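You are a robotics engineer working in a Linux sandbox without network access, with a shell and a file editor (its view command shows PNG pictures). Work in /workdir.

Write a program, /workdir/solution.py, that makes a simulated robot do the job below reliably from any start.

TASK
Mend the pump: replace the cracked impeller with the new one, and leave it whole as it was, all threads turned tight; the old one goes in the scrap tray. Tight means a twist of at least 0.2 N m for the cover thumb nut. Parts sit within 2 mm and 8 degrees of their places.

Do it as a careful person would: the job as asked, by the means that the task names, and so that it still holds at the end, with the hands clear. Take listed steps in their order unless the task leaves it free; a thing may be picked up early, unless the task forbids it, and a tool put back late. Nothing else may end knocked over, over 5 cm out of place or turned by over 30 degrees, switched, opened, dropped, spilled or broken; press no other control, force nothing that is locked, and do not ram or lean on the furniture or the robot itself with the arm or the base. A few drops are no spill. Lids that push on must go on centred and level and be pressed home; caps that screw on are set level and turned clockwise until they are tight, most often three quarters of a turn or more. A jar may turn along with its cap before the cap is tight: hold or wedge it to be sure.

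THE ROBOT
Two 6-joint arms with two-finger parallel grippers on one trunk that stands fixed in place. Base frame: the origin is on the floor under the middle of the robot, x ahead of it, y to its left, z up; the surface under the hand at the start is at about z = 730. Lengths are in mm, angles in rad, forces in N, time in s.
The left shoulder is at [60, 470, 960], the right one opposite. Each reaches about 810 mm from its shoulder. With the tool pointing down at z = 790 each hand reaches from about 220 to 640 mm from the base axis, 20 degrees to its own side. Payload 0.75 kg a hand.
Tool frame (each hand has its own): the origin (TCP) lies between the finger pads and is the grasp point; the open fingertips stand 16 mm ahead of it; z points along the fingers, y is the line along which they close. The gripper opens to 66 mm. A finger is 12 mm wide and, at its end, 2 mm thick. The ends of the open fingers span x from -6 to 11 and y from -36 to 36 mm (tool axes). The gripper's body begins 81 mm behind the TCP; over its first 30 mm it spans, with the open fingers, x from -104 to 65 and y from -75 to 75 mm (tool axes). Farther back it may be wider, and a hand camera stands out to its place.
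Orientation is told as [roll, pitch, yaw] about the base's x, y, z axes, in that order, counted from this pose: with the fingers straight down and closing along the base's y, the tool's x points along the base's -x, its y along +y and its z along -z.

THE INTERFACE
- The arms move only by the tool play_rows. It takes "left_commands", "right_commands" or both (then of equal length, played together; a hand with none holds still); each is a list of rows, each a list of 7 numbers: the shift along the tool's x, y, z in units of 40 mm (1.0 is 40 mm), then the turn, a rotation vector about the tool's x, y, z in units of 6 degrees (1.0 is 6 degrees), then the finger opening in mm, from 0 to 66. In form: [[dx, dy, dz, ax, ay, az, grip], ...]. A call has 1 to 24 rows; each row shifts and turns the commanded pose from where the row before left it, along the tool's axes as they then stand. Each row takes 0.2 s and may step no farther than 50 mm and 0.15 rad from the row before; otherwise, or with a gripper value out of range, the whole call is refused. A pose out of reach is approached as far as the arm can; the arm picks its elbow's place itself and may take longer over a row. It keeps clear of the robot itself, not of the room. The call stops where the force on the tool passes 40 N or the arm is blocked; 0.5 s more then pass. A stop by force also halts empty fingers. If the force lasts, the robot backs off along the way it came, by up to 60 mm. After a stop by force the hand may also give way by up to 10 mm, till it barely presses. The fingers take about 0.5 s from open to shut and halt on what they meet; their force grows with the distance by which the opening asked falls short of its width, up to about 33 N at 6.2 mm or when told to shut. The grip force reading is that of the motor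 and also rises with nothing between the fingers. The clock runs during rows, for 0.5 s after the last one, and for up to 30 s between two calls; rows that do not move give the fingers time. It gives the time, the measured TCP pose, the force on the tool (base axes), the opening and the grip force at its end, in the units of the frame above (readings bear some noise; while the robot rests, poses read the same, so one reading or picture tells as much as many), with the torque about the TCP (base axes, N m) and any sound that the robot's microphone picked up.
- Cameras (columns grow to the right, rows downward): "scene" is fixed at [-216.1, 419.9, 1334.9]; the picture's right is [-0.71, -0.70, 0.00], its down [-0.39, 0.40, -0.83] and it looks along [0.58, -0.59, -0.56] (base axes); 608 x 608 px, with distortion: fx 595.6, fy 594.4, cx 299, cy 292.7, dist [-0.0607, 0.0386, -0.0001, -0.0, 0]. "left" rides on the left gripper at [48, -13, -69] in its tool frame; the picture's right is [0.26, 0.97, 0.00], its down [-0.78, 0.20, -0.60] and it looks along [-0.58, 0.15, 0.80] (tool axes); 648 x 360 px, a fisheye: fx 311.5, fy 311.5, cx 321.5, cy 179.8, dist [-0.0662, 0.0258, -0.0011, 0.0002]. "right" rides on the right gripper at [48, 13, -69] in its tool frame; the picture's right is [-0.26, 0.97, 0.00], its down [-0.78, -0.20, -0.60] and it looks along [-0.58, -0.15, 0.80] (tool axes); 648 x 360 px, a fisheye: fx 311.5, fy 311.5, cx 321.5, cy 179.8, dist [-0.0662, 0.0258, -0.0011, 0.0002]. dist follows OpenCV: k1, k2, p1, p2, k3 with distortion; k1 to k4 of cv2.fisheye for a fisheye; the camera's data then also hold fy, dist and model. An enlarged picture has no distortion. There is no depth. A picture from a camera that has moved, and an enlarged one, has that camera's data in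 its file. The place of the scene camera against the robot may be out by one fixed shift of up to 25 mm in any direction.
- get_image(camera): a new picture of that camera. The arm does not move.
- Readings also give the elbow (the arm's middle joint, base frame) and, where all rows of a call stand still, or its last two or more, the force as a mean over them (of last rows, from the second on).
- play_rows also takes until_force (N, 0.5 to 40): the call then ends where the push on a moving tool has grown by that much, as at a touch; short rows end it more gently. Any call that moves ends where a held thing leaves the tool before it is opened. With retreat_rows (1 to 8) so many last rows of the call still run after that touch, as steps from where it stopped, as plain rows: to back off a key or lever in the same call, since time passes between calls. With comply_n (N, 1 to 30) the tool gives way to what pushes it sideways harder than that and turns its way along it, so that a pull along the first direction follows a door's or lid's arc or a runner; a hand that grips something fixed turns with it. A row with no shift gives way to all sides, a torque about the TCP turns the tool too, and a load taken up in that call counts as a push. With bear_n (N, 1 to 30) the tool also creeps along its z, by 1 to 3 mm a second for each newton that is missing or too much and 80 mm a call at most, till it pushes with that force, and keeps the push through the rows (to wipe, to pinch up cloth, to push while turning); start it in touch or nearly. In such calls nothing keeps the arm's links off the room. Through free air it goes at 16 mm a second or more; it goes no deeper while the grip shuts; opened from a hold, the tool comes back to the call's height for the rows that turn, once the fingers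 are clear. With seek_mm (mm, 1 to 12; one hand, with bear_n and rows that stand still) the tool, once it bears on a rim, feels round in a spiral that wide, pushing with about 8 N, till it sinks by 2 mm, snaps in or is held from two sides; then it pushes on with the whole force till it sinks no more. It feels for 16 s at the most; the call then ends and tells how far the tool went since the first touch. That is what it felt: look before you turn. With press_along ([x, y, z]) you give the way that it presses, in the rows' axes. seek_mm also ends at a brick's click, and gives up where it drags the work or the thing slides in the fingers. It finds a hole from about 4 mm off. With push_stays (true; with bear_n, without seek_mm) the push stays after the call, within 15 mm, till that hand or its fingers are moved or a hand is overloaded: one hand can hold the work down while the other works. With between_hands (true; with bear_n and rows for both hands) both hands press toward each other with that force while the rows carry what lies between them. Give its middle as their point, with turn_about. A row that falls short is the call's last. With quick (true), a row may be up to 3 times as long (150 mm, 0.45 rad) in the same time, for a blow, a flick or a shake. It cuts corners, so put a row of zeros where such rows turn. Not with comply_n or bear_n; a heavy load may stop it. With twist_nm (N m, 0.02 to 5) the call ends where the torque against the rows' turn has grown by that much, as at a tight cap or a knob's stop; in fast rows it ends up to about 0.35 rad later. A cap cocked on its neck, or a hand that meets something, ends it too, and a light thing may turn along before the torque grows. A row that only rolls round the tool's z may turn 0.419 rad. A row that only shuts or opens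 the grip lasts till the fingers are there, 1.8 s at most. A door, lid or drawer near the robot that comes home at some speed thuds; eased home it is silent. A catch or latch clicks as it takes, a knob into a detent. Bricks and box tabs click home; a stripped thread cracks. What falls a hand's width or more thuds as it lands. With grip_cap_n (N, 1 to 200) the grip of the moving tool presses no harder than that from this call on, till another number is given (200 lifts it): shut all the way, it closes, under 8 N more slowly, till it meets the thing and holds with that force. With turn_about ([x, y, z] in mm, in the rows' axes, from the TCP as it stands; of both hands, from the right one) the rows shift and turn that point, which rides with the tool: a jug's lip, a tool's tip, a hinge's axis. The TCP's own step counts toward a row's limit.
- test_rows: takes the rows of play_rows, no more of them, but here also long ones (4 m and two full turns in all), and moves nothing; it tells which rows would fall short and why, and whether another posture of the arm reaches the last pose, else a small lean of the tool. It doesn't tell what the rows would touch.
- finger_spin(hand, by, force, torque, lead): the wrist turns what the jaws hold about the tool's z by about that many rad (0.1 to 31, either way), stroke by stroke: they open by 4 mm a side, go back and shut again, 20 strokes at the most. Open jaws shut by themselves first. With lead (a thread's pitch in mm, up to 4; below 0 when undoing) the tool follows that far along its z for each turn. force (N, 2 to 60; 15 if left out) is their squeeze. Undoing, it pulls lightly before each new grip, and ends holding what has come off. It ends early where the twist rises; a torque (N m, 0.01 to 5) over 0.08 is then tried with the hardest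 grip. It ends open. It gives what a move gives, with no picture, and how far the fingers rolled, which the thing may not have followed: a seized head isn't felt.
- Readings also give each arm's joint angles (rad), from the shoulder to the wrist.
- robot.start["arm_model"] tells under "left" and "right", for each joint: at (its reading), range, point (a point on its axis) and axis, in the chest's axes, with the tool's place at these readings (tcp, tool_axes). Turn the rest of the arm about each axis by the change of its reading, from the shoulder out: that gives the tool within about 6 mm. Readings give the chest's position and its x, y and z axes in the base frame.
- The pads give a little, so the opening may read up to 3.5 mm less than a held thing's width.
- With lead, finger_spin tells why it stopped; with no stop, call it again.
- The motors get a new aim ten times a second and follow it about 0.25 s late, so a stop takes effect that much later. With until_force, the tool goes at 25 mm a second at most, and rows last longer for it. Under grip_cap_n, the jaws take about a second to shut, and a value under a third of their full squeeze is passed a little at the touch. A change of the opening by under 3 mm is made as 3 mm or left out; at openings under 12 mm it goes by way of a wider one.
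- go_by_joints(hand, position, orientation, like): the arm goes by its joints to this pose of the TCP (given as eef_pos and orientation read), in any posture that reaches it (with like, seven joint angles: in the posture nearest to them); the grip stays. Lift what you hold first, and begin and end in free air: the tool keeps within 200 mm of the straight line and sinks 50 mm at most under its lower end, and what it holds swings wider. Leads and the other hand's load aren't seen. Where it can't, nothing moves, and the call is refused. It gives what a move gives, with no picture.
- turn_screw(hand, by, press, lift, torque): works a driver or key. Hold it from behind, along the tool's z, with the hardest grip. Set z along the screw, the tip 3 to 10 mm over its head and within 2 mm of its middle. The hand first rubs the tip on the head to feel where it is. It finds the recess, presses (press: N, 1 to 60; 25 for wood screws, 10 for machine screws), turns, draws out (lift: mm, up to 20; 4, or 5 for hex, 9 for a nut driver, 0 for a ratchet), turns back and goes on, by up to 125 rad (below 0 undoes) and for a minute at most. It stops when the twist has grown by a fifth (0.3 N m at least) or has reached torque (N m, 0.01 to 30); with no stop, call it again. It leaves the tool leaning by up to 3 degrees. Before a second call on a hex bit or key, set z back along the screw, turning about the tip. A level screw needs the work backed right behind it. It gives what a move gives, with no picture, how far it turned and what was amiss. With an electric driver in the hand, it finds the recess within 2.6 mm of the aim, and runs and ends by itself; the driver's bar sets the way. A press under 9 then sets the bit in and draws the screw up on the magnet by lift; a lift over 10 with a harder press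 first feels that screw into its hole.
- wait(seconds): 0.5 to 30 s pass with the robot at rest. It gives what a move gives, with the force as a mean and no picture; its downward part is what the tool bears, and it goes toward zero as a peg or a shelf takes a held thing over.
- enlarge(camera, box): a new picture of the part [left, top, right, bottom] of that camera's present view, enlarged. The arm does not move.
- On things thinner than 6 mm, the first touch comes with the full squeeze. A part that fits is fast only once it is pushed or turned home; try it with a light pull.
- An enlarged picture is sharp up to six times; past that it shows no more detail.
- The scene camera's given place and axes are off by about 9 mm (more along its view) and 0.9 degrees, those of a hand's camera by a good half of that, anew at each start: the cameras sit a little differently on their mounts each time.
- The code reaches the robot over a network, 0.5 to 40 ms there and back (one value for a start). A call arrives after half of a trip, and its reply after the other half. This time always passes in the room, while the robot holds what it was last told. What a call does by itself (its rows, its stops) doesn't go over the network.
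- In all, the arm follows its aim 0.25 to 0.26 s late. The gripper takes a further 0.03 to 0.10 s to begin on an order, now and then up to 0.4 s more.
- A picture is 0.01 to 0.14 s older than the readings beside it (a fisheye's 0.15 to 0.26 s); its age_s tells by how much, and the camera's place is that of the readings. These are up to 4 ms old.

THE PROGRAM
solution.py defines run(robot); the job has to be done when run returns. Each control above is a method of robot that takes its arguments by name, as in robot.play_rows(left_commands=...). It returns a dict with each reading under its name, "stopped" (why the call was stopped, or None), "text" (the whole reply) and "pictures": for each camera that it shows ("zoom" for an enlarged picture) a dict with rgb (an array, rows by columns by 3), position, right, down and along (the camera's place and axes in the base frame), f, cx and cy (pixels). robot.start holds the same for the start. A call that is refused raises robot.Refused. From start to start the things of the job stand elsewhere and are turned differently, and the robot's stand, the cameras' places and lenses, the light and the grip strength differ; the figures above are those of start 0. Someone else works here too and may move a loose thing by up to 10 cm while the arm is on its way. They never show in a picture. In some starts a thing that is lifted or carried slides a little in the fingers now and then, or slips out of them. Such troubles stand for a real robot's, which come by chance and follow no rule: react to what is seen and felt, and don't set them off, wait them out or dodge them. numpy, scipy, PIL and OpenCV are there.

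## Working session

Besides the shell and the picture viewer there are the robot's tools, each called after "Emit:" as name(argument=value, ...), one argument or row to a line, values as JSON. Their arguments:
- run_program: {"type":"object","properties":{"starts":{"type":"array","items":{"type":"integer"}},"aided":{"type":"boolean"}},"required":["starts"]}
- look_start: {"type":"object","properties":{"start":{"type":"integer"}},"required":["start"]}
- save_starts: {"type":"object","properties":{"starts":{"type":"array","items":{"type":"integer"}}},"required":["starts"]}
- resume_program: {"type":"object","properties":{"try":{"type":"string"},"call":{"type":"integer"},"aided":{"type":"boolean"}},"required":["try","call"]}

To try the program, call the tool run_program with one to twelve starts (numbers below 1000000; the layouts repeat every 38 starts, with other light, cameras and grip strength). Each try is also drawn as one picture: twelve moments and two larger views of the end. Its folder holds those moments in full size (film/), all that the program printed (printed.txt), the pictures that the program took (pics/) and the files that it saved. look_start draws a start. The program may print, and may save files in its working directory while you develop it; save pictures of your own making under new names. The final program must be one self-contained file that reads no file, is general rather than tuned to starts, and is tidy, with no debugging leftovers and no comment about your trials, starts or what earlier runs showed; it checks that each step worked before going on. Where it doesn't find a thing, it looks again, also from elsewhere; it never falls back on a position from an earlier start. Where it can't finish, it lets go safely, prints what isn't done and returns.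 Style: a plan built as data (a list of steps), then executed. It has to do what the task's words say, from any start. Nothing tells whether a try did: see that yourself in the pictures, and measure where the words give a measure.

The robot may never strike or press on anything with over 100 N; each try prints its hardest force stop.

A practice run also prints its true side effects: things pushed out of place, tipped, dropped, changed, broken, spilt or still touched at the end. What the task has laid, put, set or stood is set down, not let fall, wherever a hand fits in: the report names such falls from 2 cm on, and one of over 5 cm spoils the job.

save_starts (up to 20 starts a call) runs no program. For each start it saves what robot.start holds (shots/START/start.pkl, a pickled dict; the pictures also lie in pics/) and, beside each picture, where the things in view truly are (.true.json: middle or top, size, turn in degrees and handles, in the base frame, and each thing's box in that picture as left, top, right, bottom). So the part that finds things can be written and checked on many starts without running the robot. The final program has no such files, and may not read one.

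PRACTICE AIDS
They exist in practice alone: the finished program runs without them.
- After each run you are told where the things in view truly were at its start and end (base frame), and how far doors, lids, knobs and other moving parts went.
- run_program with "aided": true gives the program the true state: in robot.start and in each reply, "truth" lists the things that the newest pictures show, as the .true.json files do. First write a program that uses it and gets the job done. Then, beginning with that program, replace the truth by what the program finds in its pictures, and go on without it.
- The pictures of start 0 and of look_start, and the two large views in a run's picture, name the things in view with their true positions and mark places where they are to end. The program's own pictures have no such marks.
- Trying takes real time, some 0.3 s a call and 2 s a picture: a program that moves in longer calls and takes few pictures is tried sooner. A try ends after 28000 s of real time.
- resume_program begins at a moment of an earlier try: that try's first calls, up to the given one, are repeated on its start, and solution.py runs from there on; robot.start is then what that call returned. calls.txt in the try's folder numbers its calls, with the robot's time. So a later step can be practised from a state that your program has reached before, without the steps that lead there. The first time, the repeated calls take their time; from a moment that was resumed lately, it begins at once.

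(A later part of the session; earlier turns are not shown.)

```bash
cd /workdir; cat src/c_pics.py src/d_models.py
```

```text
# ---------------------------------------------------------------- pictures


def ramp(x, low, high):
    return np.clip((x - low) / (high - low), 0, 1)


class Picture:
    """A white-balanced picture, its lens, and how much each pixel shows of each colour."""

    def __init__(self, data):
        self.pose = frame(data["position"], Rotation.from_matrix(
            np.c_[data["right"], data["down"], data["along"]]).as_matrix())
        self.focal = np.array([data["f"], data.get("fy", data["f"])])
        self.centre = np.array([data["cx"], data["cy"]]) - 0.5
        self.size = np.array(data["rgb"].shape[1::-1])
        self.slants = np.linspace(0, 1.35, 1400)
        k = data.get("dist", np.zeros(4))
        if data.get("model") == "fisheye":
            self.radii = self.slants * np.polyval([k[3], k[2], k[1], k[0], 1], self.slants ** 2)
        else:
            self.radii = np.tan(self.slants) * np.polyval([k[1], k[0], 1], np.tan(self.slants) ** 2)
        self.rgb = self.balance(data["rgb"].astype(np.float32))
        r, g, b = np.moveaxis(cv2.GaussianBlur(self.rgb, (0, 0), 0.7), 2, 0)
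        top = np.maximum(np.maximum(r, g), b)
        red = ramp((r - g) / (top + 0.1), 0.42, 0.58) * ramp((g - b) / (top + 0.1), 0.25, 0.12)
        brass = ramp((np.minimum(r, g) - b) / (top + 0.1), 0.12, 0.3) * (1 - red)
        blue = ramp((b - r) / (top + 0.1), 0.12, 0.3)
        plain = np.clip(1 - red - brass - blue, 0, 1)
        dark = plain * ramp(top, 0.42, 0.22)
        shade = ramp(top / (cv2.dilate(top, np.ones((19, 19))) + 0.01), 0.9, 0.5)
        busy = ramp(cv2.blur(np.abs(top - cv2.blur(top, (7, 7))), (5, 5)), 0.01, 0.04)
        self.colours = np.dstack([plain - dark, brass, blue, red, dark, plain - dark, plain - dark, shade, busy])
        self.blurred = cv2.GaussianBlur(self.colours, (0, 0), 1.5)
        self.has_pump = self.has_load = False

    @staticmethod
    def balance(rgb):
        """Scale the channels so that the commonest near-grey, the bench, becomes 1."""
        pixels = cv2.blur(rgb, (5, 5))[::4, ::4].reshape(-1, 3) + 1
        top = pixels.max(1)
        pixels = pixels[(top > 70) & (top < 250) & (pixels.min(1) > 0.68 * top)]
        if len(pixels) < 50:
            return rgb / 180
        tints = np.log(pixels[:, [0, 2]] / pixels[:, [1]])
        votes, red, blue = np.histogram2d(*tints.T, 40, [[-0.4, 0.4]] * 2)
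        i, j = np.unravel_index(cv2.GaussianBlur(votes, (0, 0), 1.5).argmax(), votes.shape)
        near = np.linalg.norm(tints - [red[i] + 0.01, blue[j] + 0.01], axis=1) < 0.08
        return rgb / np.median(pixels[near], 0).astype(np.float32)

    def project(self, points):
        """Pixels of points given in the camera's frame."""
        aside = np.linalg.norm(points[..., :2], axis=-1, keepdims=True) + 1e-9
        radius = np.interp(np.arctan2(aside, points[..., 2:]), self.slants, self.radii)
        return points[..., :2] / aside * radius * self.focal + self.centre

    def rays(self, pixels):
        flat = (np.asarray(pixels, float) - self.centre) / self.focal
        radius = np.linalg.norm(flat, axis=-1, keepdims=True) + 1e-9
        slant = np.interp(radius, self.radii, self.slants)
        return np.concatenate([flat / radius * np.sin(slant), np.cos(slant)], -1)

    def shows(self, pixels, margin=3):
        inside = np.all((pixels >= margin) & (pixels <= self.size - 1 - margin), -1)
        return inside & (np.linalg.norm((pixels - self.centre) / self.focal, axis=-1) < 1.02)

    @staticmethod
    def read(image, pixels):
        """Values of an image at a rows-by-columns grid of pixels."""
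        pixels = pixels.astype(np.float32)
        return cv2.remap(image, pixels[..., 0], pixels[..., 1], cv2.INTER_LINEAR, None, cv2.BORDER_REPLICATE)


class Outline:
    """The edges of a body that a picture should show, with the colours on their two sides."""

    def __init__(self, picture, solids, pose, others=()):
        samples = np.vstack([solid.samples for solid in solids])
        points = carry(pose, samples[:, :3])
        sight = unit(points) @ pose[:3, :3]
        front1, front2 = (np.sum(samples[:, k:k + 3] * sight, 1) < 0 for k in (6, 9))
        crease = np.sum(samples[:, 6:9] * samples[:, 9:12], 1) < 0.8
        keep = ((front1 != front2) | (front1 & crease)) & (samples[:, 12] > 0)
        keep &= picture.shows(picture.project(points), -40)
        samples, points = samples[keep], points[keep]
        pixels = picture.project(points)
        along = picture.project(points + 0.1 * samples[:, 3:6] @ pose[:3, :3].T) - pixels
        normals = unit(along) @ [[0, 1], [-1, 0]]
        bodies = [(solids, pose), *others]
        open_view = cast(bodies, unit(points))[0] > np.linalg.norm(points, axis=1) - 0.4
        inner, outer = (cast(bodies, picture.rays(pixels + side * normals))[1] for side in (-1.5, 1.5))
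        keep = open_view & (inner != outer)
        self.points, self.pixels, self.normals = samples[keep, :3], pixels[keep], normals[keep]
        self.inner, self.outer = inner[keep], outer[keep]
        self.weights = np.minimum(np.linalg.norm(along[keep], axis=1) * 5, 1) * samples[keep, 12]

    def evidence(self, picture, pixels, reach):
        """How well each place across each edge looks like that edge."""
        offsets = np.arange(-reach - 4, reach + 4.1, 0.5)
        lines = pixels[:, None] + offsets[:, None] * self.normals[:, None]
        aside = self.normals[:, None] @ [[0, 1], [-1, 0]]
        profile = sum(picture.read(picture.rgb, lines + k * aside) for k in (-1, 0, 1)) / 3
        slope = np.linalg.norm(gaussian_filter1d(profile, 1.6, 1, order=1), axis=2)
        colours, rows = picture.read(picture.colours, lines), np.arange(len(pixels))
        contrast = colours[rows, :, self.inner] - colours[rows, :, self.outer]
        contrast = gaussian_filter1d(contrast, 1.5, 1)
        match = np.clip((contrast[:, :-8] - contrast[:, 8:])[:, 4:-4] / 1.2, 0, 1)
        low, high = np.minimum(self.inner, self.outer), np.maximum(self.inner, self.outer)
        vague = (high == MIRROR) | ((high == STEEL) & (low == GREY))
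        match[vague] = 0.5 + match[vague] / 2
        return offsets[8:-8], slope[:, 8:-8], match * picture.shows(lines[:, 8:-8])

    def find(self, picture, pixels, reach):
        """The offset across each edge at which the picture shows it, and how clearly."""
        offsets, slope, match = self.evidence(picture, pixels, reach)
        left, mid, right = slope[:, :-2], slope[:, 1:-1], slope[:, 2:]
        clear = np.sqrt(np.minimum(mid / 0.08, 1)) * match[:, 1:-1] * ((mid >= left) & (mid > right))
        best = (clear * mid ** 0.3 * np.exp(-0.7 * (offsets[1:-1] / reach) ** 2)).argmax(1)
        left, mid, right, clear = (a[np.arange(len(best)), best] for a in (left, mid, right, clear))
        return offsets[1:-1][best] + 0.25 * np.clip((right - left) / (2 * mid - left - right + 1e-9), -1, 1), clear


def slid(picture, solids, pose, others=(), radius=60):
    """How well a body's colours can be laid on the picture's by swinging it about the camera, and that pose."""
    edges = Outline(picture, solids, pose, others)
    shown = picture.shows(edges.pixels)
    if not shown.any():
        return 0.0, pose
    steps = np.arange(-radius, radius + 1, 2.0)
    shifts = np.stack(np.meshgrid(steps, steps), -1).reshape(-1, 2)
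    rows, score = np.arange(len(edges.pixels)), 0
    for side in (-1, 1):
        pixels = (edges.pixels + side * 3 * edges.normals)[:, None] + shifts
        seen = picture.read(picture.blurred, pixels)
        score = score - side * (seen[rows, :, edges.inner] - seen[rows, :, edges.outer]) * picture.shows(pixels)
    score = edges.weights @ np.clip(score, 0, 2) / (edges.weights.sum() + 20)
    middle = edges.pixels[shown].mean(0)
    swing = np.cross(picture.rays(middle), picture.rays(middle + shifts[score.argmax()]))
    return score.max(), frame(axes=turn(swing)) @ pose


def plan_view(picture, camera, places, height, colour):
    """How much of a colour the picture shows at a grid of places on a level, and where it shows them at all."""
    pixels = picture.project(carry(inv(camera), places + UP * height))
    shown = picture.shows(pixels).astype(np.float32)
    return picture.read(np.ascontiguousarray(picture.colours[..., colour]), pixels) * shown, shown


def likely_places(picture, camera, marks, area, level):
    """Places in an area, the likeliest first, where rings of colour lie as a thing's marks say."""
    rim, size = max(mark[3] for mark in marks), marks[0][3]
    x, y = (np.arange(low - rim, high + rim, 2.0) for low, high in np.transpose(area))
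    places = np.stack(np.meshgrid(x, y, [level], indexing="ij"), -1)[:, :, 0]
    fault = 0
    for colour, height, inner, outer, least, most in marks:
        layer, shown = plan_view(picture, camera, places, height, colour)
        steps = np.arange(-(outer // 2), outer // 2 + 1) * 2
        radii = np.hypot(*np.meshgrid(steps, steps))
        ring = np.float32((radii >= inner) & (radii <= outer))
        layer, shown = (cv2.filter2D(image, -1, ring / ring.sum()) for image in (layer, shown))
        share = layer / (shown + 1e-3)
        fault = fault + np.maximum(least - share, 0) + np.maximum(share - most, 0) + np.maximum(0.5 - shown, 0)
    score = cv2.GaussianBlur(np.exp(-6 * fault), (0, 0), size / 8 + 0.3) * inside(places, area)
    while score.max() > 0.08:
        place = places[np.unravel_index(score.argmax(), score.shape)]
        score[np.linalg.norm(places - place, axis=2) < size + 15] = 0
        yield place


class Fit:
    """The pose of a body in a camera's frame that best lays its edges on the picture's."""

    def __init__(self, picture, solids, guess, doubt, others=(), about=np.eye(4), reaches=(8, 5, 3, 2), start=None):
        """doubt: how far the guess may be out, along the axes of the frame about (body's frame)."""
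        self.pose, self.support, self.seen = guess if start is None else start, 0.0, 0.0
        prior = self.information = np.linalg.inv(doubt if doubt.ndim == 2 else np.diag(doubt ** 2))
        six = six_of(inv(guess @ about) @ self.pose @ about)

        def moved(change):
            return guess @ about @ nudge(change) @ inv(about)

        for reach in reaches:
            edges = self.edges = Outline(picture, solids, self.pose, others)
            if len(edges.points) < 5:
                break
            offsets, clear = edges.find(picture, edges.pixels, reach)
            targets = np.sum(edges.pixels * edges.normals, 1) + offsets

            def across(change):
                return np.sum(picture.project(carry(moved(change), edges.points)) * edges.normals, 1)

            now = across(six)
            slopes = np.stack([(across(six + step) - now) / step.sum() for step in np.diag(spread(0.01, 0.01))], 1)
            change = np.zeros(6)
            for scale in np.geomspace(reach, max(reach / 5, 0.6), 8):
                misses = targets - now - slopes @ change
                weights = edges.weights * clear / (1 + (misses / scale) ** 2) ** 2 / max(scale, 1.5) ** 2
                self.information = prior + slopes.T @ (weights[:, None] * slopes)
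                change = np.linalg.solve(self.information, slopes.T @ (weights * (targets - now)) - prior @ six)
            six = six + change
            self.pose = moved(six)
            self.misses, self.clear = misses, clear
            self.seen = np.sum(edges.weights * picture.shows(edges.pixels))
            self.support = np.sum(edges.weights * (clear > 0.25) * (np.abs(misses) < 1.2)) / max(self.seen, 1)
        self.doubt = np.linalg.inv(self.information)
        self.merit = self.support ** 2 * self.seen
        self.good = self.support > 0.45 and self.seen > 30
        self.sure = self.support > 0.58 and self.seen > 55


# ---------------------------------------------------------------- the parts

BENCH = 730.0
STUD_Y = 54.0
SHAFT_Z = 52.0
FLANGE_Z = 80.0
TRAY_FLOOR = 4.0
LOZENGE = hull(circle(38, sides=64), circle(11, (0, STUD_Y)), circle(11, (0, -STUD_Y)))
PAD_MIDDLE = (3.75, 0, 11)
YAWS = np.radians(np.arange(0, 360, 15))
LEANS = (0.0, 0.12, 0.24, 0.36)
STEEP_LEANS = (0.0, 0.3, 0.55, 0.66)


def spot(colour, radius, height, at=(0, 0), **options):
    """A flat disc, such as a hole seen from above."""
    return Solid(colour, circle(radius, at, 48 if radius > 10 else 16), height - 0.01, height, **options)


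def make_pump():
    bore = (30, SHAFT_Z - 0.5)
    solids = [Solid(BLUE, oblong(55.7, 71, 2.5), 0, 3.3),
              Solid(BLUE, circle(24), 3, 45, sure=0),
              Solid(BRASS, circle(37.9, sides=48), 45, 72, sure=0.5, bore=bore),
              Solid(BRASS, LOZENGE, 70.4, FLANGE_Z, bore=bore),
              spot(SHADE, 34.8, FLANGE_Z + 0.02, bore=bore), spot(BRASS, 33.3, FLANGE_Z + 0.04, bore=bore)]
    for side in (-1, 1):
        port = frame((0, 0, 60.5), turn([0, side * np.pi / 2, 0]))
        solids += [Solid(BRASS, circle(9.1, sides=16), 30, 65.3, pose=port, sure=0.3),
                   Solid(STEEL, circle(3, (0, side * STUD_Y), 12), FLANGE_Z, 95, sure=0.5, step=0.7),
                   Solid(STEEL, circle(8.5, (side * 41.4, 56.5), 20), 3, 7.7),
                   Solid(STEEL, circle(8.5, (side * 41.4, -56.5), 20), 3, 7.7)]
    return solids


def make_cover():
    return [Solid(BRASS, LOZENGE, 0, 5), Solid(BRASS, circle(15), 5, 20.5),
            *[spot(MIRROR, 3.7, 5.02, (0, side * STUD_Y), step=0.7) for side in (-1, 1)]]


def make_nut():
    return [Solid(MIRROR, circle(13), 4.7, 14, step=1), Solid(STEEL, circle(8.6, sides=24), 0, 4.7, sure=0.5, step=1),
            *[spot(SHADE, 3.2, height, sure=0.5, step=0.5) for height in (-0.02, 14.02)]]


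def make_impeller(colour):
    solids = [Solid(colour, circle(11.5), 0, 27.5), Solid(BRASS, circle(9), 27.5, 42.7, step=1),
              Solid(BRASS, circle(9), 42.7, 44, circle(7.6), step=1)]
    blade = np.array([[10, -2.7], [26, -1.6], [26, 1.6], [10, 2.7]])
    for k in range(6):
        pose = upright((0, 0, 0), (k + 0.5) * np.pi / 3)
        solids += [Solid(colour, outline, 0, 27.5, pose=pose) for outline in (blade, circle(2.5, (26.5, 0), 10))]
    return solids


def make_tray():
    return [Solid(RED, oblong(57.5, 47.5, 6), 0, 22, oblong(60, 50, 6))]


def make_fingers(opening):
    fingers = []
    for side in (-1, 1):
        def section(back, front, inner, outer):
            low, high = np.sort(side * (opening / 2 + np.array([inner, outer])))
            return np.array([[back, low], [front, low], [front, high], [back, high]])

        knuckle = section(-11.9, 15, 2.8, 14.6)
        tip = Solid(DARK, knuckle, -15, 16, section(-1.25, 8.75, 0, 1.5), step=0.7)
        tip.samples[tip.samples[:, 2] < -10, 12] = 0
        fingers += [tip, Solid(DARK, section(-20, 22, 4, 32), -50, -15, knuckle, sure=0, step=50),
                    Solid(DARK, section(-22, 26, 8, 44), -81, -50, section(-20, 22, 4, 32), sure=0, step=50)]
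    return fingers


@dataclass(eq=False)
class Seat:
    place: tuple            # of the part's foot, in the pump's frame
    entry: float            # how far above that the part first meets its guide
    rest: float             # how far above that it comes to rest, before any screwing
    period: float           # the turn after which the part fits the same


@dataclass(eq=False)
class Attitude:
    tilt: float             # of a thing that lies in this way
    waist: float            # how far up its axis the fingers then take it
    marks: list             # rings that give it away: colour, height, inner and outer radius, least and most share


@dataclass(eq=False)
class Box:
    half_x: float
    half_y: float
    radius: float           # of its upright edges
    height: float
    at: tuple = (0, 0, 0)


@dataclass(eq=False)
class Thing:
    name: str
    solids: list
    bulk: list              # boxes that it fills
    attitudes: list         # upright first
    period: float           # the turn after which it looks the same, or 0 if it is round
    width: float = 0.0      # of what the fingers take it by
    pad: tuple = (2.5, 0, 11)   # the point of the tool that goes to its waist
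    grip_force: float = 200.0
    soft: bool = False
    seat: Seat = None       # where it belongs in the pump
    seated: bool = False
    handled: bool = False
    lost: bool = True       # whether pose is only where to begin looking
    pose: np.ndarray = None
    undone: float = 0.0     # how far a nut is turned back from tight
    misses: tuple = ()      # places where it seemed to be, but a closer look didn't show it

    def __str__(self):
        return self.name

    @property
    def points(self):
        points = np.vstack([solid.samples[:, :3] for solid in self.solids])
        return points[::len(points) // 60]

    @property
    def attitude(self):
        return min(self.attitudes, key=lambda attitude: abs(attitude.tilt - tilt_of(self.pose)))

    @property
    def fallen(self):
        return self.attitude.tilt > 0

    def lying(self, attitude, extra=0.0):
        """Its pose when it touches a level in an attitude, or tilted further, with its waist over the origin."""
        pose = tipped(attitude.tilt + extra) @ frame(-UP * attitude.waist)
        return raised(pose, -min(carry(pose, solid.samples[:, :3])[:, 2].min() for solid in self.solids))

    def settled(self, level):
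        """The pose into which it falls from its present one."""
        attitude = self.attitude
        yaw = np.arctan2(self.pose[1, 2], self.pose[0, 2]) if 0 < attitude.tilt < np.pi else yaw_of(self.pose)
        return upright((*carry(self.pose, UP * attitude.waist)[:2], level), yaw) @ self.lying(attitude)

    def hold(self, yaw, lean, attitude=None):
        """Its pose in the frame of a tool that takes it; a leaning tool is raised by the dip of its fingertips."""
        attitude = attitude or self.attitude
        pad, dip = (PAD_MIDDLE, 0) if attitude.tilt else (self.pad, 7 * np.sin(lean))
        return frame(pad) @ inv(pointing_down(UP * dip, yaw, lean)) @ tipped(attitude.tilt) @ frame(-UP * attitude.waist)

    def holds(self, attitude):
        """The ways of taking it. A fallen thing is taken from the side of its top, to be turned upright."""
        if not attitude.tilt:
            return np.array([self.hold(yaw, lean, attitude) for lean in LEANS for yaw in YAWS])
        yaws = YAWS[::2] if attitude.tilt == np.pi else [0.0]
        return np.array([self.hold(yaw + back * np.pi, lean if back else -lean, attitude)
                         for lean in STEEP_LEANS for yaw in yaws for back in (0, 1)])


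def impeller(name, colour, grip_force):
    attitudes = [Attitude(0, 35, [(BRASS, 44, 0, 6, 0.6, 1), (colour, 20, 13, 28, 0.35, 1),
                                  (colour, 14, 42, 50, 0, 0.25), (BRASS, 44, 20, 36, 0, 0.15)]),
                 Attitude(np.pi / 2, 37, [(BRASS, 30, 0, 6, 0.6, 1), (colour, 30, 12, 36, 0.15, 1),
                                          (BRASS, 30, 20, 36, 0, 0.15)]),
                 Attitude(2.39, 39, [(colour, 25, 16, 40, 0.2, 1), (colour, 25, 64, 72, 0, 0.1)])]
    return Thing(name, make_impeller(colour), [Box(29, 29, 29, 28), Box(9, 9, 9, 44)], attitudes, np.pi / 3, 18,
                 grip_force=grip_force, soft=True, seat=Seat((0, 0, SHAFT_Z), 28, 0, np.pi / 3))


def thumb_nut(name, side):
    ring = [(SHADE, 14, 0, 2, 0.6, 1), (SHADE, 14, 6, 10, 0, 0.15), (GREY, 14, 6, 10, 0.4, 1)]
    attitudes = [Attitude(0, 6.8, ring), Attitude(np.pi / 2, 9.35, [(BUSY, 20, 0, 8, 0.7, 1), (GREY, 20, 0, 6, 0.6, 1)]),
                 Attitude(np.pi, 5.3, ring)]
    return Thing(name, make_nut(), [Box(13, 13, 13, 14)], attitudes, 0, 26, (0.4, 0, 11),
                 seat=Seat((0, side * STUD_Y, FLANGE_Z + 5), 11, 6, np.pi / 6))


def pump_cover():
    marks = [(BRASS, 5, 0, 34, 0.85, 1), (BRASS, 5, 72, 84, 0, 0.1), (BLUE, 3, 0, 60, 0, 0.1)]
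    bulk = [Box(38, 38, 38, 5), Box(22, 65, 22, 5), Box(15, 15, 15, 21)]
    return Thing("cover", make_cover(), bulk, [Attitude(0, 12.3, marks)], np.pi, 30,
                 seat=Seat((0, 0, FLANGE_Z), 16, 0, 2 * np.pi))


def pump_body():
    marks = [(BRASS, 83, 0, 34, 0.85, 1), (BLUE, 3, 0, 60, 0.15, 1), (BRASS, 70, 80, 96, 0, 0.05)]
    bulk = [Box(56, 71, 3, 3.3), Box(66, 10, 1, 70), Box(38, 38, 38, FLANGE_Z), Box(22, 67, 22, FLANGE_Z),
            *[Box(3, 3, 3, 95, (0, y, 0)) for y in (-STUD_Y, STUD_Y)],
            *[Box(8.5, 8.5, 8.5, 8, (x, y, 0)) for x in (-41.4, 41.4) for y in (-56.5, 56.5)]]
    return Thing("pump", make_pump(), bulk, [Attitude(0, FLANGE_Z, marks)], np.pi)


def scrap_tray():
    marks = [(RED, 10, 0, 42, 0.7, 1), (RED, 12, 88, 100, 0, 0.05)]
    bulk = [Box(60, 50, 6, TRAY_FLOOR), *[Box(2, 50, 1, 22, (x, 0, 0)) for x in (-58, 58)],
            *[Box(60, 2, 1, 22, (0, y, 0)) for y in (-48, 48)]]
    return Thing("scrap tray", make_tray(), bulk, [Attitude(0, 0, marks)], np.pi)


def on_pump(pose):
    return pose[2, 3] > BENCH + 45


def gap(points, pose, bulk):
    """The least distance from points (along their last axis but one) to the boxes of a bulk."""
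    points, gaps = carry(inv(pose), points), []
    for box in bulk:
        x, y, z = np.moveaxis(points - box.at, -1, 0)
        dx, dy = np.abs(x) - box.half_x + box.radius, np.abs(y) - box.half_y + box.radius
        aside = np.hypot(np.maximum(dx, 0), np.maximum(dy, 0)) + np.minimum(np.maximum(dx, dy), 0) - box.radius
        gaps.append(np.maximum(aside, z - box.height).min(-1))
    return np.min(gaps, 0)


def hand_points(opening):
    """Points that outline a hand in its tool frame, all but the very ends of the fingers."""
    z = np.linspace(12, -81, 11)
    back, front, out = (np.interp(-z, [-16, 15, 45, 81], values)
                        for values in ([-1, -12, -20, -30], [9, 15, 22, 30], [1.5, 15, 33, 44]))
    half = [np.c_[x, opening / 2 + out * share, z] for x in (back, front) for share in (1, 0.3)]
    half.append([(30, 75, -81), (-30, 75, -81), (45, 30, -56), (72, 30, -60), (72, 0, -60), (-65, 25, -95),
                 (-104, 25, -95), (-60, 25, -150), (55, 25, -110), (50, 25, -150)])
    return np.vstack([*half, np.vstack(half) * (1, -1, 1)])
```

```bash
cd /workdir; cat src/e_arm.py
```

```text
# ---------------------------------------------------------------- the arms

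MOVING_JOINTS = [0, 1, 3, 4, 5, 6]
SHOULDER = 1
LAGS = np.array([[-4, -35, -5, -3, -4, -3], [4, 10, 11, 3, 3, 3]]) / 1000   # by joint, turning either way
STRAIGHT, FULL_STRETCH = 605.5, 594.0   # from shoulder to wrist
FULL_ROLL = 2.8
NEGLIGIBLE = np.array([0.6, 1.5, 1.5, 1.5, 1.5, 3]) / 1000


class Trouble(Exception):
    """A step didn't work."""


class Moved(Trouble):
    """A thing has turned up in another place."""


class Arm:
    """One arm: its kinematics, what its camera has shown of their errors, and its moves."""

    def __init__(self, robot, name):
        self.robot, self.name = robot, name
        model, chest = robot.start["arm_model"][name], np.array(robot.start["chest position"])
        self.rest = np.array(model["at"])[MOVING_JOINTS]
        self.pivots = np.array(model["point"])[MOVING_JOINTS] + chest
        self.axes = unit(np.array(model["axis"])[MOVING_JOINTS])
        self.tool = frame(model["tcp"] + chest, Rotation.from_matrix(np.transpose(model["tool_axes"])).as_matrix())
        self.lags, self.grip, self.held, self.hold = LAGS.copy(), 66.0, None, None
        self.note(robot.start)
        self.command = self.seen_from = self.reading
        self.mount = inv(self.reading) @ Picture(robot.start["pictures"][name]).pose
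        self.errors = np.zeros(18)
        self.doubt = np.diag(np.r_[np.radians([0.4, 0.7, 0.7, 2, 2, 3]), spread(7, 0.4), spread(0.5, 0.3)] ** 2)

    def note(self, reply):
        self.reply = reply
        axes = Rotation.from_euler("xyz", reply[self.name + "_orientation"]).as_matrix() @ FINGERS_DOWN
        self.reading = frame(reply[self.name + "_eef_pos"], axes)
        self.joints = self.solve(self.reading, np.array(reply[self.name + "_joint angles"])[MOVING_JOINTS])
        self.opening = reply[self.name + "_opening"]
        self.twist = reply[self.name + "_moment"][2]
        self.pinch = reply[self.name + "_finger_force"]
        return reply

    def forward(self, joints):
        """The tool's pose at these joint angles, and its Jacobian."""
        pose, axes, pivots = np.eye(4), [], []
        for axis, pivot, turned in zip(self.axes, self.pivots, turn(self.axes * (joints - self.rest)[:, None])):
            axes.append(pose[:3, :3] @ axis)
            pivots.append(carry(pose, pivot))
            pose = pose @ frame(pivot - turned @ pivot, turned)
        pose = pose @ self.tool
        return pose, np.c_[np.cross(axes, pose[:3, 3] - pivots), axes].T

    def solve(self, goal, joints):
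        for _ in range(40):
            pose, jacobian = self.forward(joints)
            step = np.linalg.solve(jacobian, np.r_[goal[:3, 3] - pose[:3, 3], turn_of(goal @ inv(pose))])
            joints = joints + step * min(1, 0.3 / (np.abs(step).max() + 1e-12))
            joints[2] = max(joints[2], 0.2)
            if np.abs(step).max() < 1e-6:
                break
        return joints

    def true_pose(self, joints, errors=None):
        """Where the tool really is: errors are joint offsets, a shift of the base, and a local rest."""
        errors = self.errors if errors is None else errors
        return nudge(errors[6:12]) @ self.forward(joints + errors[:6])[0] @ nudge(errors[12:])

    def true_joints(self, goal, near=None):
        if near is None:
            hand = np.sign(self.axes[0, 2])
            near = np.array([hand * self.azimuth(wrist_of(goal)), 0.5, 1.2, 0, 1.4, -hand * self.wrist(goal)[1]])
        return self.solve(inv(self.base) @ goal @ inv(nudge(self.errors[12:])), near + self.errors[:6]) - self.errors[:6]

    @property
    def base(self):
        return nudge(self.errors[6:12])

    @property
    def pose(self):
        return self.true_pose(self.joints)

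    @property
    def camera(self):
        return self.pose @ self.mount

    @property
    def lag(self):
        """How far each joint's command lies beyond the joint."""
        return self.solve(self.command, self.joints) - self.joints

    @property
    def shoulder(self):
        return carry(self.base, self.pivots[SHOULDER])

    def azimuth(self, place):
        away = place - self.shoulder
        return np.arctan2(away[..., 1], away[..., 0])

    def stretch(self, tool):
        """How far the wrist has to be from the shoulder."""
        return np.linalg.norm(wrist_of(tool) - self.shoulder, axis=-1)

    def wrist(self, tool):
        """How far the wrist has to bend, and to roll the hand from looking straight away from the shoulder."""
        away, stretch = wrist_of(tool) - self.shoulder, self.stretch(tool)
        slope = (np.arcsin(away[..., 2] / stretch) - np.arccos(np.minimum(stretch / STRAIGHT, 1)))[..., None]
        forearm = np.cos(slope) * unit(away * (1, 1, 0)) + np.sin(slope) * UP
        x, y, z = np.moveaxis(np.sum(forearm[..., None] * tool[..., :3, :3], -2), -1, 0)
        return np.arccos(np.clip(z, -1, 1)), np.arctan2(-y, -x)

    def reaches(self, tool):
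        bend, roll = self.wrist(tool)
        return (self.stretch(tool) < FULL_STRETCH - 2) & (abs(roll) < FULL_ROLL + 0.01) & (abs(bend - 1.2) < 0.85)

    def eased(self, tool):
        """The pose, drawn in toward the shoulder as far as the arm needs."""
        away = wrist_of(tool) - self.shoulder
        excess = np.hypot(*away[:2]) - np.sqrt((FULL_STRETCH - 4) ** 2 - away[2] ** 2)
        return frame(-max(excess, 0) * unit(away * (1, 1, 0))) @ tool

    # ---- seeing

    def look(self):
        """A picture, once the arm has come to rest. The local part of its errors fades with travel."""
        self.note(self.robot.wait(seconds=0.5))
        gone = six_of(inv(self.seen_from) @ self.reading)
        kept = np.exp(-(np.linalg.norm(gone[:3]) + 100 * np.linalg.norm(gone[3:]) + 10) / 150)
        fade = np.r_[np.ones(12), np.full(6, kept)]
        self.seen_from, self.errors = self.reading, self.errors * fade
        fresh = np.r_[np.zeros(12), spread(0.7, 0.25) ** 2] * (1 - fade ** 2)
        self.doubt = self.doubt * np.outer(fade, fade) + np.diag(fresh)
        return Picture(self.robot.get_image(camera=self.name)["pictures"][self.name])

    def fingers(self):
        """The fingers as a body in the camera's frame."""
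        return make_fingers(self.opening), inv(self.mount)

    def load(self):
        """The held thing as a body in the camera's frame; a soft one is squashed along the closing line."""
        share = min((self.opening + 0.5 + self.pinch / 28) / self.held.width, 1) if self.held.soft else 1
        squash = inv(self.hold) @ np.diag([1, share, 1, 1]) @ self.hold
        return placed(self.held.solids, squash), inv(self.mount) @ self.hold

    def find_mount(self, picture):
        """Place the camera on the hand by the fingers in its picture."""
        solids, guess = self.fingers()
        shifts = [(x, y, z) for x, y in ((0, 0), (-5, -5), (-5, 5), (5, -5), (5, 5)) for z in (-14, 0, 14)]
        fit = max((Fit(picture, solids, guess, spread(6, 0.4), (), inv(guess), (30, 20, 10, 5, 3, 2), frame(shift) @ guess)
                   for shift in shifts), key=lambda fit: fit.support)
        say('mount', self.name, fit.support, inv(fit.pose)[:3, 3])  #D
        if fit.support > 0.68:
            self.mount = inv(fit.pose)
        return fit.support > 0.68

    def sight(self, picture, solids, pose, others, play=np.zeros(6), start=None):
        """Fit a body that has this much play (base axes) about a pose; also give the errors that would follow."""
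        guess, axes = inv(self.camera) @ pose, np.kron(np.eye(2), pose[:3, :3])
        slopes = np.stack([six_of(inv(self.true_pose(self.joints, self.errors + step) @ self.mount @ guess) @ pose)
                           for step in np.eye(18) * 1e-4], 1) / 1e-4
        doubt = slopes @ self.doubt @ slopes.T + axes.T @ np.diag(play ** 2) @ axes
        fits = [Fit(picture, solids, guess, doubt, others)] if start is None else []
        if not fits or (fits[0].support < 0.75 and np.trace(doubt[:3, :3]) > 4 ** 2):
            start = slid(picture, solids, guess, others, 50)[1] if fits else start
            fits.append(Fit(picture, solids, guess, doubt, others, start=start, reaches=(14, 10, 8, 5, 3, 2)))
        fit = max(fits, key=lambda fit: fit.merit)
        gain = self.doubt @ slopes.T @ np.linalg.inv(doubt)
        fit.errors = self.errors + gain @ six_of(inv(guess) @ fit.pose)
        fit.error_doubt = self.doubt - gain @ (doubt - fit.doubt) @ gain.T
        fit.place = self.true_pose(self.joints, fit.errors) @ self.mount @ fit.pose
        return fit

    def learn(self, fit):
        """Correct the arm's errors by a sighting, and tell where the body is."""
        self.errors, self.doubt = fit.errors, fit.error_doubt
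        return fit.place

    # ---- moving

    def play(self, poses, grips=None, **options):
        """Command these poses, a row each."""
        for k in range(0, len(poses), 24):
            rows = []
            for n, pose in enumerate(poses[k:k + 24], k):
                step = six_of(inv(self.command) @ pose)
                self.command, self.grip = pose, float(grips[n]) if grips else self.grip
                rows.append([*np.round(step / spread(40, 6), 6).tolist(), self.grip])
            reply = self.note(self.robot.play_rows(**{self.name + "_commands": rows}, **options))
            if reply["stopped"] or "out of reach" in reply["text"]:
                say('STOP', reply["stopped"] or reply["text"][-420:-150])  #D
                self.command = self.reading
                raise Trouble(reply["stopped"] or "a pose is out of reach")

    def line(self, start, end, stride=40):
        """Poses on a straight way between two sets of joint angles."""
        a, b = self.forward(start)[0], self.forward(end)[0]
        count = int(max(np.linalg.norm(b[:3, 3] - a[:3, 3]) / stride, np.linalg.norm(turn_of(inv(a) @ b)) / 0.14)) + 1
        while True:
            poses = [frame(a[:3, 3] + (b[:3, 3] - a[:3, 3]) * k, self.forward(start + (end - start) * k)[0][:3, :3])
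                     for k in np.linspace(0, 1, count + 1)]
            if all(np.linalg.norm(turn_of(inv(p) @ q)) < 0.145 for p, q in zip(poses, poses[1:])):
                return poses[1:]
            count += 1

    def shift(self, change, stride=40, eager=1.0, free=True, **options):
        """Change the joints by so much along a straight line, first taking up their friction."""
        before, lag, ways = self.joints, self.lag, (change > 0).astype(int)
        short = self.lags[ways, range(6)] - lag
        taut = before + lag + eager * short * (short * change > 0 if eager < 1 else change != 0)
        poses = self.line(before + lag, taut) + self.line(taut, taut + change, stride)
        self.play(poses + poses[-1:], **options)
        if free:
            surprise = (self.lag - self.lags[ways, range(6)]) * ((self.joints - before) * np.sign(change) > 0.004)
            self.lags += 0.45 * np.clip(surprise, -0.02, 0.02)
            self.lags[ways, range(6)] += 0.2 * np.clip(surprise, -0.02, 0.02)
            self.lags = np.clip(self.lags, LAGS - 0.06, LAGS + 0.06)

    def step(self, goal, **options):
        if self.stretch(goal) > FULL_STRETCH + 7:
            raise Trouble("a pose is out of reach")
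        change = self.true_joints(goal) - self.joints
        self.shift(np.where(np.abs(change) < NEGLIGIBLE, 0, change), **options)

    def miss(self, goal, point):
        """How far a point of the tool, and the tool's turn, are from the goal's."""
        return np.r_[carry(goal, point) - carry(self.pose, point), turn_of(goal @ inv(self.pose))]

    def settle(self, goal, within, point=(0, 0, 12), short=0.0):
        """Trim the pose, by the joints that follow best, till it is within these bounds of the goal.

        With short, it stays so far above the goal, on the arc along which the shoulder alone would sink it.
        """
        for count in range(7):
            miss, jacobian = self.miss(goal, point), self.forward(self.joints)[1]
            jacobian[:3] += np.cross(jacobian[3:].T, self.pose[:3, :3] @ point).T
            if short:
                arc = jacobian[:, SHOULDER] / jacobian[2, SHOULDER] * (1, 1, 0, 1, 1, 1)
                miss, jacobian = miss - arc * miss[2] + np.r_[UP * short, 0, 0, 0], jacobian - np.outer(arc, jacobian[2])
            if np.all(np.abs(miss) < within) or count == 6:
                say('   settled', count, miss[:3], np.degrees(miss[3:]))  #D
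                return
            for joints in ([0, 2, 3, 4, 5], [0, 1, 2, 3, 4, 5]):
                change, part = np.zeros(6), jacobian[:, joints] / within[:, None]
                change[joints] = np.linalg.solve(part.T @ part + 200 * np.eye(len(joints)), part.T @ (miss / within))
                if np.all(np.abs(miss - jacobian @ change) < 0.6 * within):
                    break
            self.shift(np.where(np.abs(change) < NEGLIGIBLE / 2, 0, 0.8 * change), eager=0.6)

    def sink(self, depth):
        """Go down by the shoulder alone; friction keeps the other joints as they were trimmed."""
        self.shift(-depth / self.forward(self.joints)[1][2, SHOULDER] * np.eye(6)[SHOULDER], stride=2, free=False)

    def squeeze(self, opening, **options):
        """Take the tension out of the joints, then move the fingers."""
        poses = self.line(self.joints + self.lag, self.joints + self.lags.mean(0))
        self.play(poses + poses[-1:], [self.grip] * len(poses) + [opening], **options)

    @property
    def empty(self):
        return self.opening < 4

    def spin(self, angle):
        """Turn a hand that points down about its own axis."""
        count = int(abs(angle) / 0.41) + 1
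        self.play([self.command @ upright((0, 0, 0), -angle * (k + 1) / count) for k in range(count)])

    def swing(self, angle, point):
        """Turn a leaning hand's closing line about a point of the tool, with the shoulder and elbow at rest."""
        start, joints, lag, poses = self.pose, self.joints, self.lag, []
        light = np.eye(6)[[0, 3, 4, 5]]

        def fault(change, way):
            pose = self.true_pose(joints + change @ light)
            return np.r_[carry(pose - start, point)[:2], 100 * (pose[:3, 1] - way)]

        for share in np.linspace(0, 1, int(abs(angle) / 0.11) + 2)[1:]:
            change = least_squares(fault, np.zeros(4), args=[turn(UP * angle * share) @ start[:3, 1]]).x @ light
            joints, lag = joints + change, np.where(light.sum(0), np.clip(lag + 3 * change, *self.lags), lag)
            poses.append(self.forward(joints + lag)[0])
        self.play(poses)
```

```bash
cd /workdir; cat src/f_scene.py
```

```text
# ---------------------------------------------------------------- what is where

TRAVEL_Z = 846.0
PLATFORM = upright((-320, 0, BENCH)), [Box(500, 900, 1, 105)]
WORK_PLACE = np.array([400.0, 20.0, BENCH])
WORK_AREA = around(WORK_PLACE, (250, 400))
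NEAR_PUMP = np.array([(-260, -320), (110, 280)])    # where a dropped part is looked for
PERCH = spread((0, 0, 5), (8, 8, 0))    # the play of a thing that doesn't lie flat


class Scene:
    """The things of the job, where they are thought to be, and the ways of finding that out."""

    def __init__(self, robot):
        self.robot = robot
        self.arms = [Arm(robot, "left"), Arm(robot, "right")]
        self.pump, self.cover, self.tray = pump_body(), pump_cover(), scrap_tray()
        self.old, self.new = impeller("cracked impeller", DARK, 200), impeller("new impeller", BLUE, 4)
        self.nuts = [thumb_nut("left thumb nut", 1), thumb_nut("right thumb nut", -1)]
        self.things = [self.pump, self.cover, self.tray, self.old, self.new, *self.nuts]
        for thing in self.things:
            thing.pose = upright(WORK_PLACE)
        for part in [self.old, self.cover, *self.nuts]:
            part.seated, part.pose = True, self.seat_of(part)

    def seat_of(self, part, yaw=0.0):
        return self.pump.pose @ upright(part.seat.place, yaw)

    def holder(self, thing):
        return next((arm for arm in self.arms if arm.held is thing), None)

    def members(self, thing):
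        """A thing and the parts that sit in it."""
        return [thing] + [part for part in self.things if part.seated and thing is self.pump]

    def solids(self, thing):
        solids = list(thing.solids)
        for part in self.members(thing)[1:]:
            if not (self.cover.seated and part in (self.old, self.new)):
                solids += placed(part.solids, inv(thing.pose) @ part.pose)
        return solids

    def put_at(self, thing, pose):
        change = pose @ inv(thing.pose)
        for member in self.members(thing):
            member.pose, member.lost = change @ member.pose, False

    def seat(self, part, pose):
        """Note that a part sits in the pump. A nut stands 1 mm higher for each turn that it lacks."""
        local = inv(self.seat_of(part)) @ pose
        part.seated, part.lost = True, False
        part.pose = self.seat_of(part, yaw_of(local) if part.period < np.pi else np.pi * (local[0, 0] < 0))
        self.wind(part, np.clip(local[2, 3], 0, part.seat.rest) * 2 * np.pi)

    def wind(self, part, undone):
        part.undone = undone
        part.pose = upright(self.seat_of(part)[:3, 3] + UP * np.clip(undone / (2 * np.pi), 0, part.seat.rest),
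                            yaw_of(part.pose))

    def in_seat(self, part, pose):
        x, y, z = (inv(self.seat_of(part)) @ pose)[:3, 3]
        return np.hypot(x, y) < 3.5 and -2.5 < z < part.seat.rest + 2.5 and tilt_of(pose) < 0.1

    def lose(self, thing, why):
        """Give up a thing's place, so that it is looked for anew."""
        thing.handled |= thing.seated
        thing.lost, thing.seated = True, False
        raise Trouble(f"the {thing} {why}")

    def backdrop(self, arm, thing):
        """What else the arm's camera has before it."""
        rest = [other for other in self.things if not (other.lost or other in self.members(thing) or self.holder(other))]
        load = [arm.load()] if arm.held not in (None, thing) else []
        return [arm.fingers(), *load, *[(other.solids, inv(arm.camera) @ other.pose) for other in rest]]

    # ---- moving about

    def aloft(self, arm, tool):
        """The pose, raised till the hand and its load pass over everything."""
        points = hand_points(arm.grip)
        if arm.held:
            points = np.vstack([points, carry(arm.hold, arm.held.points)])
        return arm.eased(raised(tool, max(TRAVEL_Z - carry(tool, points)[:, 2].min(), 0)))

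    def rise(self, arm):
        goal = self.aloft(arm, arm.pose)
        if goal[2, 3] > arm.pose[2, 3] + 3:
            arm.step(goal, stride=20)

    def rest(self, arm):
        goal = pointing_down((280, np.sign(arm.shoulder[1]) * 380, 1050), 0)
        if np.linalg.norm(goal[:3, 3] - arm.pose[:3, 3]) > 60:
            self.rise(arm)
            arm.step(goal)

    def travel(self, arm, goal):
        """Go over everything to a pose, with the other arm out of the way."""
        self.rest(self.arms[arm is self.arms[0]])
        if np.linalg.norm(arm.miss(goal, (0, 0, 0)) * (1, 1, 0, 60, 60, 60)) > 10:
            self.rise(arm)
            above = self.aloft(arm, goal)
            if above[2, 3] > goal[2, 3] + 3:
                arm.step(above)
        arm.step(goal, stride=20 if goal[2, 3] < arm.pose[2, 3] - 3 and arm.pose[2, 3] < 920 else 40)

    def view(self, arm, point, height, swing=0.0):
        """Bring the camera so high over a point, looking at it past the open fingers or beside the load."""
        yaw = arm.azimuth(point) + swing
        if arm.held:
            tools = [pointing_down(point, yaw) @ frame((0.3 * height - 48, side * 0.55 * height, 69 - height))
                     for side in (-1, 1)]
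        else:
            arm.grip, tools = 66.0, [pointing_down(point, yaw) @ frame((0.3 * height - 48, 0, 69 - height))]
        self.travel(arm, self.aloft(arm, min(tools, key=arm.stretch)))

    # ---- seeing

    def look(self, arm):
        """Take a picture; check by it how the load is held and, if the pump shows, where the arm is."""
        picture = arm.look()
        if arm.held:
            self.check_hold(arm, picture)
        if not self.pump.lost:
            fit = arm.sight(picture, self.solids(self.pump), self.pump.pose, self.backdrop(arm, self.pump))
            picture.has_pump = fit.sure
            report(self, arm, picture, fit, 'pump', picture.has_pump)  #D
            if picture.has_pump:
                arm.learn(fit)
        return picture

    def check_hold(self, arm, picture):
        """Find how the held thing sits between the fingers; it may have slid and tipped."""
        thing = arm.held
        if arm.empty:
            raise Trouble(f"the {thing} has slipped out of the fingers")
        (solids, guess), about = arm.load(), inv(arm.hold) @ frame(thing.pad)
        others = self.backdrop(arm, thing)
        fit = Fit(picture, solids, guess, spread((2, 0.4, 2), (1, 3, 3)), others, about, (12, 8, 5, 3, 2))
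        if fit.support < 0.72:
            starts = [slid(picture, solids, guess @ about @ nudge([0, 0, z, 0, tilt, 0]) @ inv(about), others, 10)
                      for z in (-8, -4, 0, 4, 8, 12) for tilt in (-0.3, -0.1, 0.1, 0.3)]
            for _, start in sorted(starts, key=lambda start: start[0])[-4:]:
                other = Fit(picture, solids, guess, spread((4, 0.6, 8), (4, 12, 8)), others, about, start=start)
                if other.support > fit.support + 0.06:
                    fit = other
        picture.has_load = fit.good
        report_hold(self, arm, picture, fit)  #D
        if fit.good:
            arm.hold = arm.mount @ fit.pose

    def guesses(self, arm, picture, thing, area):
        """Groups of poses that a thing may have. What has been handled may have fallen over, or onto the pump."""
        others = self.backdrop(arm, thing)

        def possible(place):
            sight = carry(inv(arm.camera), place + UP * 10)
            borne = gap(np.array([[*place[:2], BENCH]]), self.pump.pose, self.pump.bulk[2:4]) < 0
            return (place[2] == BENCH or borne) and (
                len(thing.attitudes) == 1 or cast(others, unit(sight)[None])[0] > np.linalg.norm(sight) - 5)

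        def turns(place, period):
            yaws = wrap(np.arange(0, period + 0.01, 0.26), period or 1)
            return [upright(place, yaw_of(thing.pose) + yaw) for yaw in yaws]

        grounds = [(BENCH, area, 4)]
        if thing.handled:
            near = np.clip(area, *(self.pump.pose[:2, 3] + NEAR_PUMP))
            grounds = [(BENCH, near, 4), (BENCH + FLANGE_Z + 5 * self.cover.seated, around(self.pump.pose[:, 3], 66), 2)]
            for height in np.linspace(0, thing.seat.entry, 3):
                yield turns(self.seat_of(thing)[:3, 3] + UP * height, thing.period)
        for attitude in thing.attitudes if thing.handled else thing.attitudes[:1]:
            period = 2 * np.pi if 0 < attitude.tilt < np.pi else thing.period
            for level, area, count in grounds:
                marks = [mark for mark in attitude.marks if level == BENCH or mark[4] > 0]
                for place in islice(filter(possible, likely_places(picture, arm.camera, marks, area, level)), count):
                    yield turns(place, period) @ thing.lying(attitude)

    def match(self, arm, picture, thing, pose, play, start=None):
        """Fit a loose thing as lying flat, or as perched on something if that fits clearly better."""
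        solids, others = self.solids(thing), self.backdrop(arm, thing)
        fit = arm.sight(picture, solids, pose, others, play, start)
        if thing.handled and (on_pump(pose) or 0.3 < fit.support < 0.75):
            perched = arm.sight(picture, solids, pose, others, np.hypot(play, PERCH), fit.pose)
            if perched.support > fit.support + (0 if on_pump(pose) else 0.1) and not self.sunk(thing, perched.place):
                return perched
        return fit

    def sunk(self, thing, pose):
        """Whether a thing in this pose would be inside the bench, its seat or another thing."""
        ground = self.seat_of(thing)[2, 3] if on_pump(pose) else BENCH
        return carry(pose, thing.points)[:, 2].min() < ground - 2.5

    def sightings(self, arm, picture, thing, area=WORK_AREA):
        """The fits of a thing in an area, the best first."""
        solids, others, fits = self.solids(thing), self.backdrop(arm, thing), []
        rivals = [other.pose[:3, 3] for other in self.things[3:] if not (other.lost or other is thing or self.holder(other))]
        for poses in self.guesses(arm, picture, thing, area):
            starts = [slid(picture, solids, inv(arm.camera) @ pose, others, 12) for pose in poses]
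            best = np.argmax([score for score, _ in starts])
            fit = self.match(arm, picture, thing, poses[best], spread((15, 15, 0.3), (0.2, 0.2, 15)), starts[best][1])
            report(self, arm, picture, fit, f'spot {thing} {poses[best][:3, 3].round()}', fit.sure)  #D
            if fit.good and all(np.linalg.norm(fit.place[:3, 3] - rival) > 20 for rival in rivals):
                fits.append(fit)
        return sorted(fits, key=lambda fit: -fit.merit)

    def accept(self, arm, thing, fit):
        self.put_at(thing, arm.learn(fit))
        if thing.handled and self.in_seat(thing, thing.pose):
            self.seat(thing, thing.pose)

    def spot(self, arm, picture, thing, area=WORK_AREA, least=0.0):
        """Note where a thing is if the picture shows that for sure."""
        fits = [fit for fit in self.sightings(arm, picture, thing, area) if fit.sure and fit.support > least]
        if fits:
            self.accept(arm, thing, fits[0])
        return bool(fits)

    def resight(self, arm, thing):
        """Take a new look at a thing that is expected under the hand."""
        picture = self.look(arm)
        if thing.seated:
            if not picture.has_pump:
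                self.lose(thing, "doesn't show in the pump")
            return
        fit = self.match(arm, picture, thing, thing.pose, spread((3, 3, 0.3), (0.2, 0.2, 5)))
        report(self, arm, picture, fit, f'resight {thing}', fit.sure)  #D
        if fit.support < 0.7 or not fit.sure:
            others = [other for other in self.sightings(arm, picture, thing, around(thing.pose[:, 3], 150)) if other.sure]
            if others and (others[0].support > fit.support + 0.1 or not fit.good):
                fit = others[0]
        if not fit.good:
            thing.misses += (thing.pose[:3, 3],)
            self.lose(thing, "is not where it was")
        self.accept(arm, thing, fit)

    def has_left(self, arm, picture, thing):
        """Whether what little shows of a thing says that it isn't in its place any more."""
        fit = arm.sight(picture, thing.solids, thing.pose, self.backdrop(arm, thing), spread((2, 2, 0.3), (0.2, 0.2, 2)))
        report(self, arm, picture, fit, f'still {thing}', fit.support > 0.45)  #D
        return fit.seen > 20 and fit.support < 0.45

    def nearest(self, point, free=False):
        busy = [arm for arm in self.arms if arm.held and not free]
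        return min(busy or self.arms, key=lambda arm: np.linalg.norm(point - arm.shoulder))

    def find(self, thing):
        """Look for a lost thing where it was last, round about that, and then over the whole bench."""
        if not thing.lost:
            return
        last = np.r_[thing.pose[:2, 3], BENCH]
        views = [(last, 250, swing) for swing in (0, 1.4, -1.4)] if np.any(last != WORK_PLACE) else []
        wide = [WORK_PLACE + (x, y, 0) for x in (-110, 70) for y in (140, -140)]
        wide.sort(key=lambda point: np.linalg.norm(point - last))
        views += [(point, height, swing) for height, swing in ((350, 0.5), (240, -1.2)) for point in wide]
        for point, height, swing in views:
            arm, picture = self.inspect(point, height, swing)
            for fit in self.sightings(arm, picture, thing)[:3]:
                place = fit.place[:3, 3]
                if sum(np.linalg.norm(place - miss) < 20 for miss in thing.misses) < 2:
                    waist = carry(fit.place, UP * thing.attitudes[0].waist)
                    if self.spot(*self.inspect(waist, 170, swing / 2), thing, around(place, 50)):
                        return
                    thing.misses += (place,)
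        thing.misses = ()
        raise Trouble(f"the {thing} can't be found")

    def inspect(self, point, height, swing=0.0, arm=None):
        """A picture of a point from so high over it, with the arm that took it."""
        arm = arm or self.nearest(point)
        self.view(arm, point, height, swing * np.sign(arm.shoulder[1]))
        return arm, self.look(arm)

    def calibrate(self, arm):
        """Learn an arm's errors from views of the pump."""
        sightings = 0
        for height, swing in ((170, 0.0), (140, 1.0), (150, -1.0), (220, 0.5)):
            _, picture = self.inspect(carry(self.pump.pose, UP * FLANGE_Z), height, swing, arm)
            for thing in (self.new, self.tray):
                if thing.lost:
                    self.spot(arm, picture, thing, least=0.75)
            sightings += picture.has_pump
            if sightings == 2:
                return
        raise Trouble("the pump can't be made out")

    def survey(self):
        for arm in self.arms:
            picture = Picture(self.robot.start["pictures"][arm.name])
            if not arm.find_mount(picture):
                self.rest(arm)
                picture = arm.look()
                if not arm.find_mount(picture):
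                    raise Trouble(f"the {arm.name} camera can't make out its fingers")
            if self.pump.lost:
                self.spot(arm, picture, self.pump)
        self.find(self.pump)
        self.pump.lost = True
        arm, picture = self.inspect(carry(self.pump.pose, UP * FLANGE_Z), 190)
        if not self.spot(arm, picture, self.pump, around(self.pump.pose[:, 3], 100)):
            raise Trouble("the pump can't be made out")
        yaw = wrap(yaw_of(self.pump.pose), np.pi)
        self.put_at(self.pump, upright((*self.pump.pose[:2, 3], BENCH), yaw if abs(yaw) > 0.2 else 0.0))
        for arm in sorted(self.arms, key=lambda other: other is not arm):
            self.calibrate(arm)
        self.find(self.new)
        self.find(self.tray)
```

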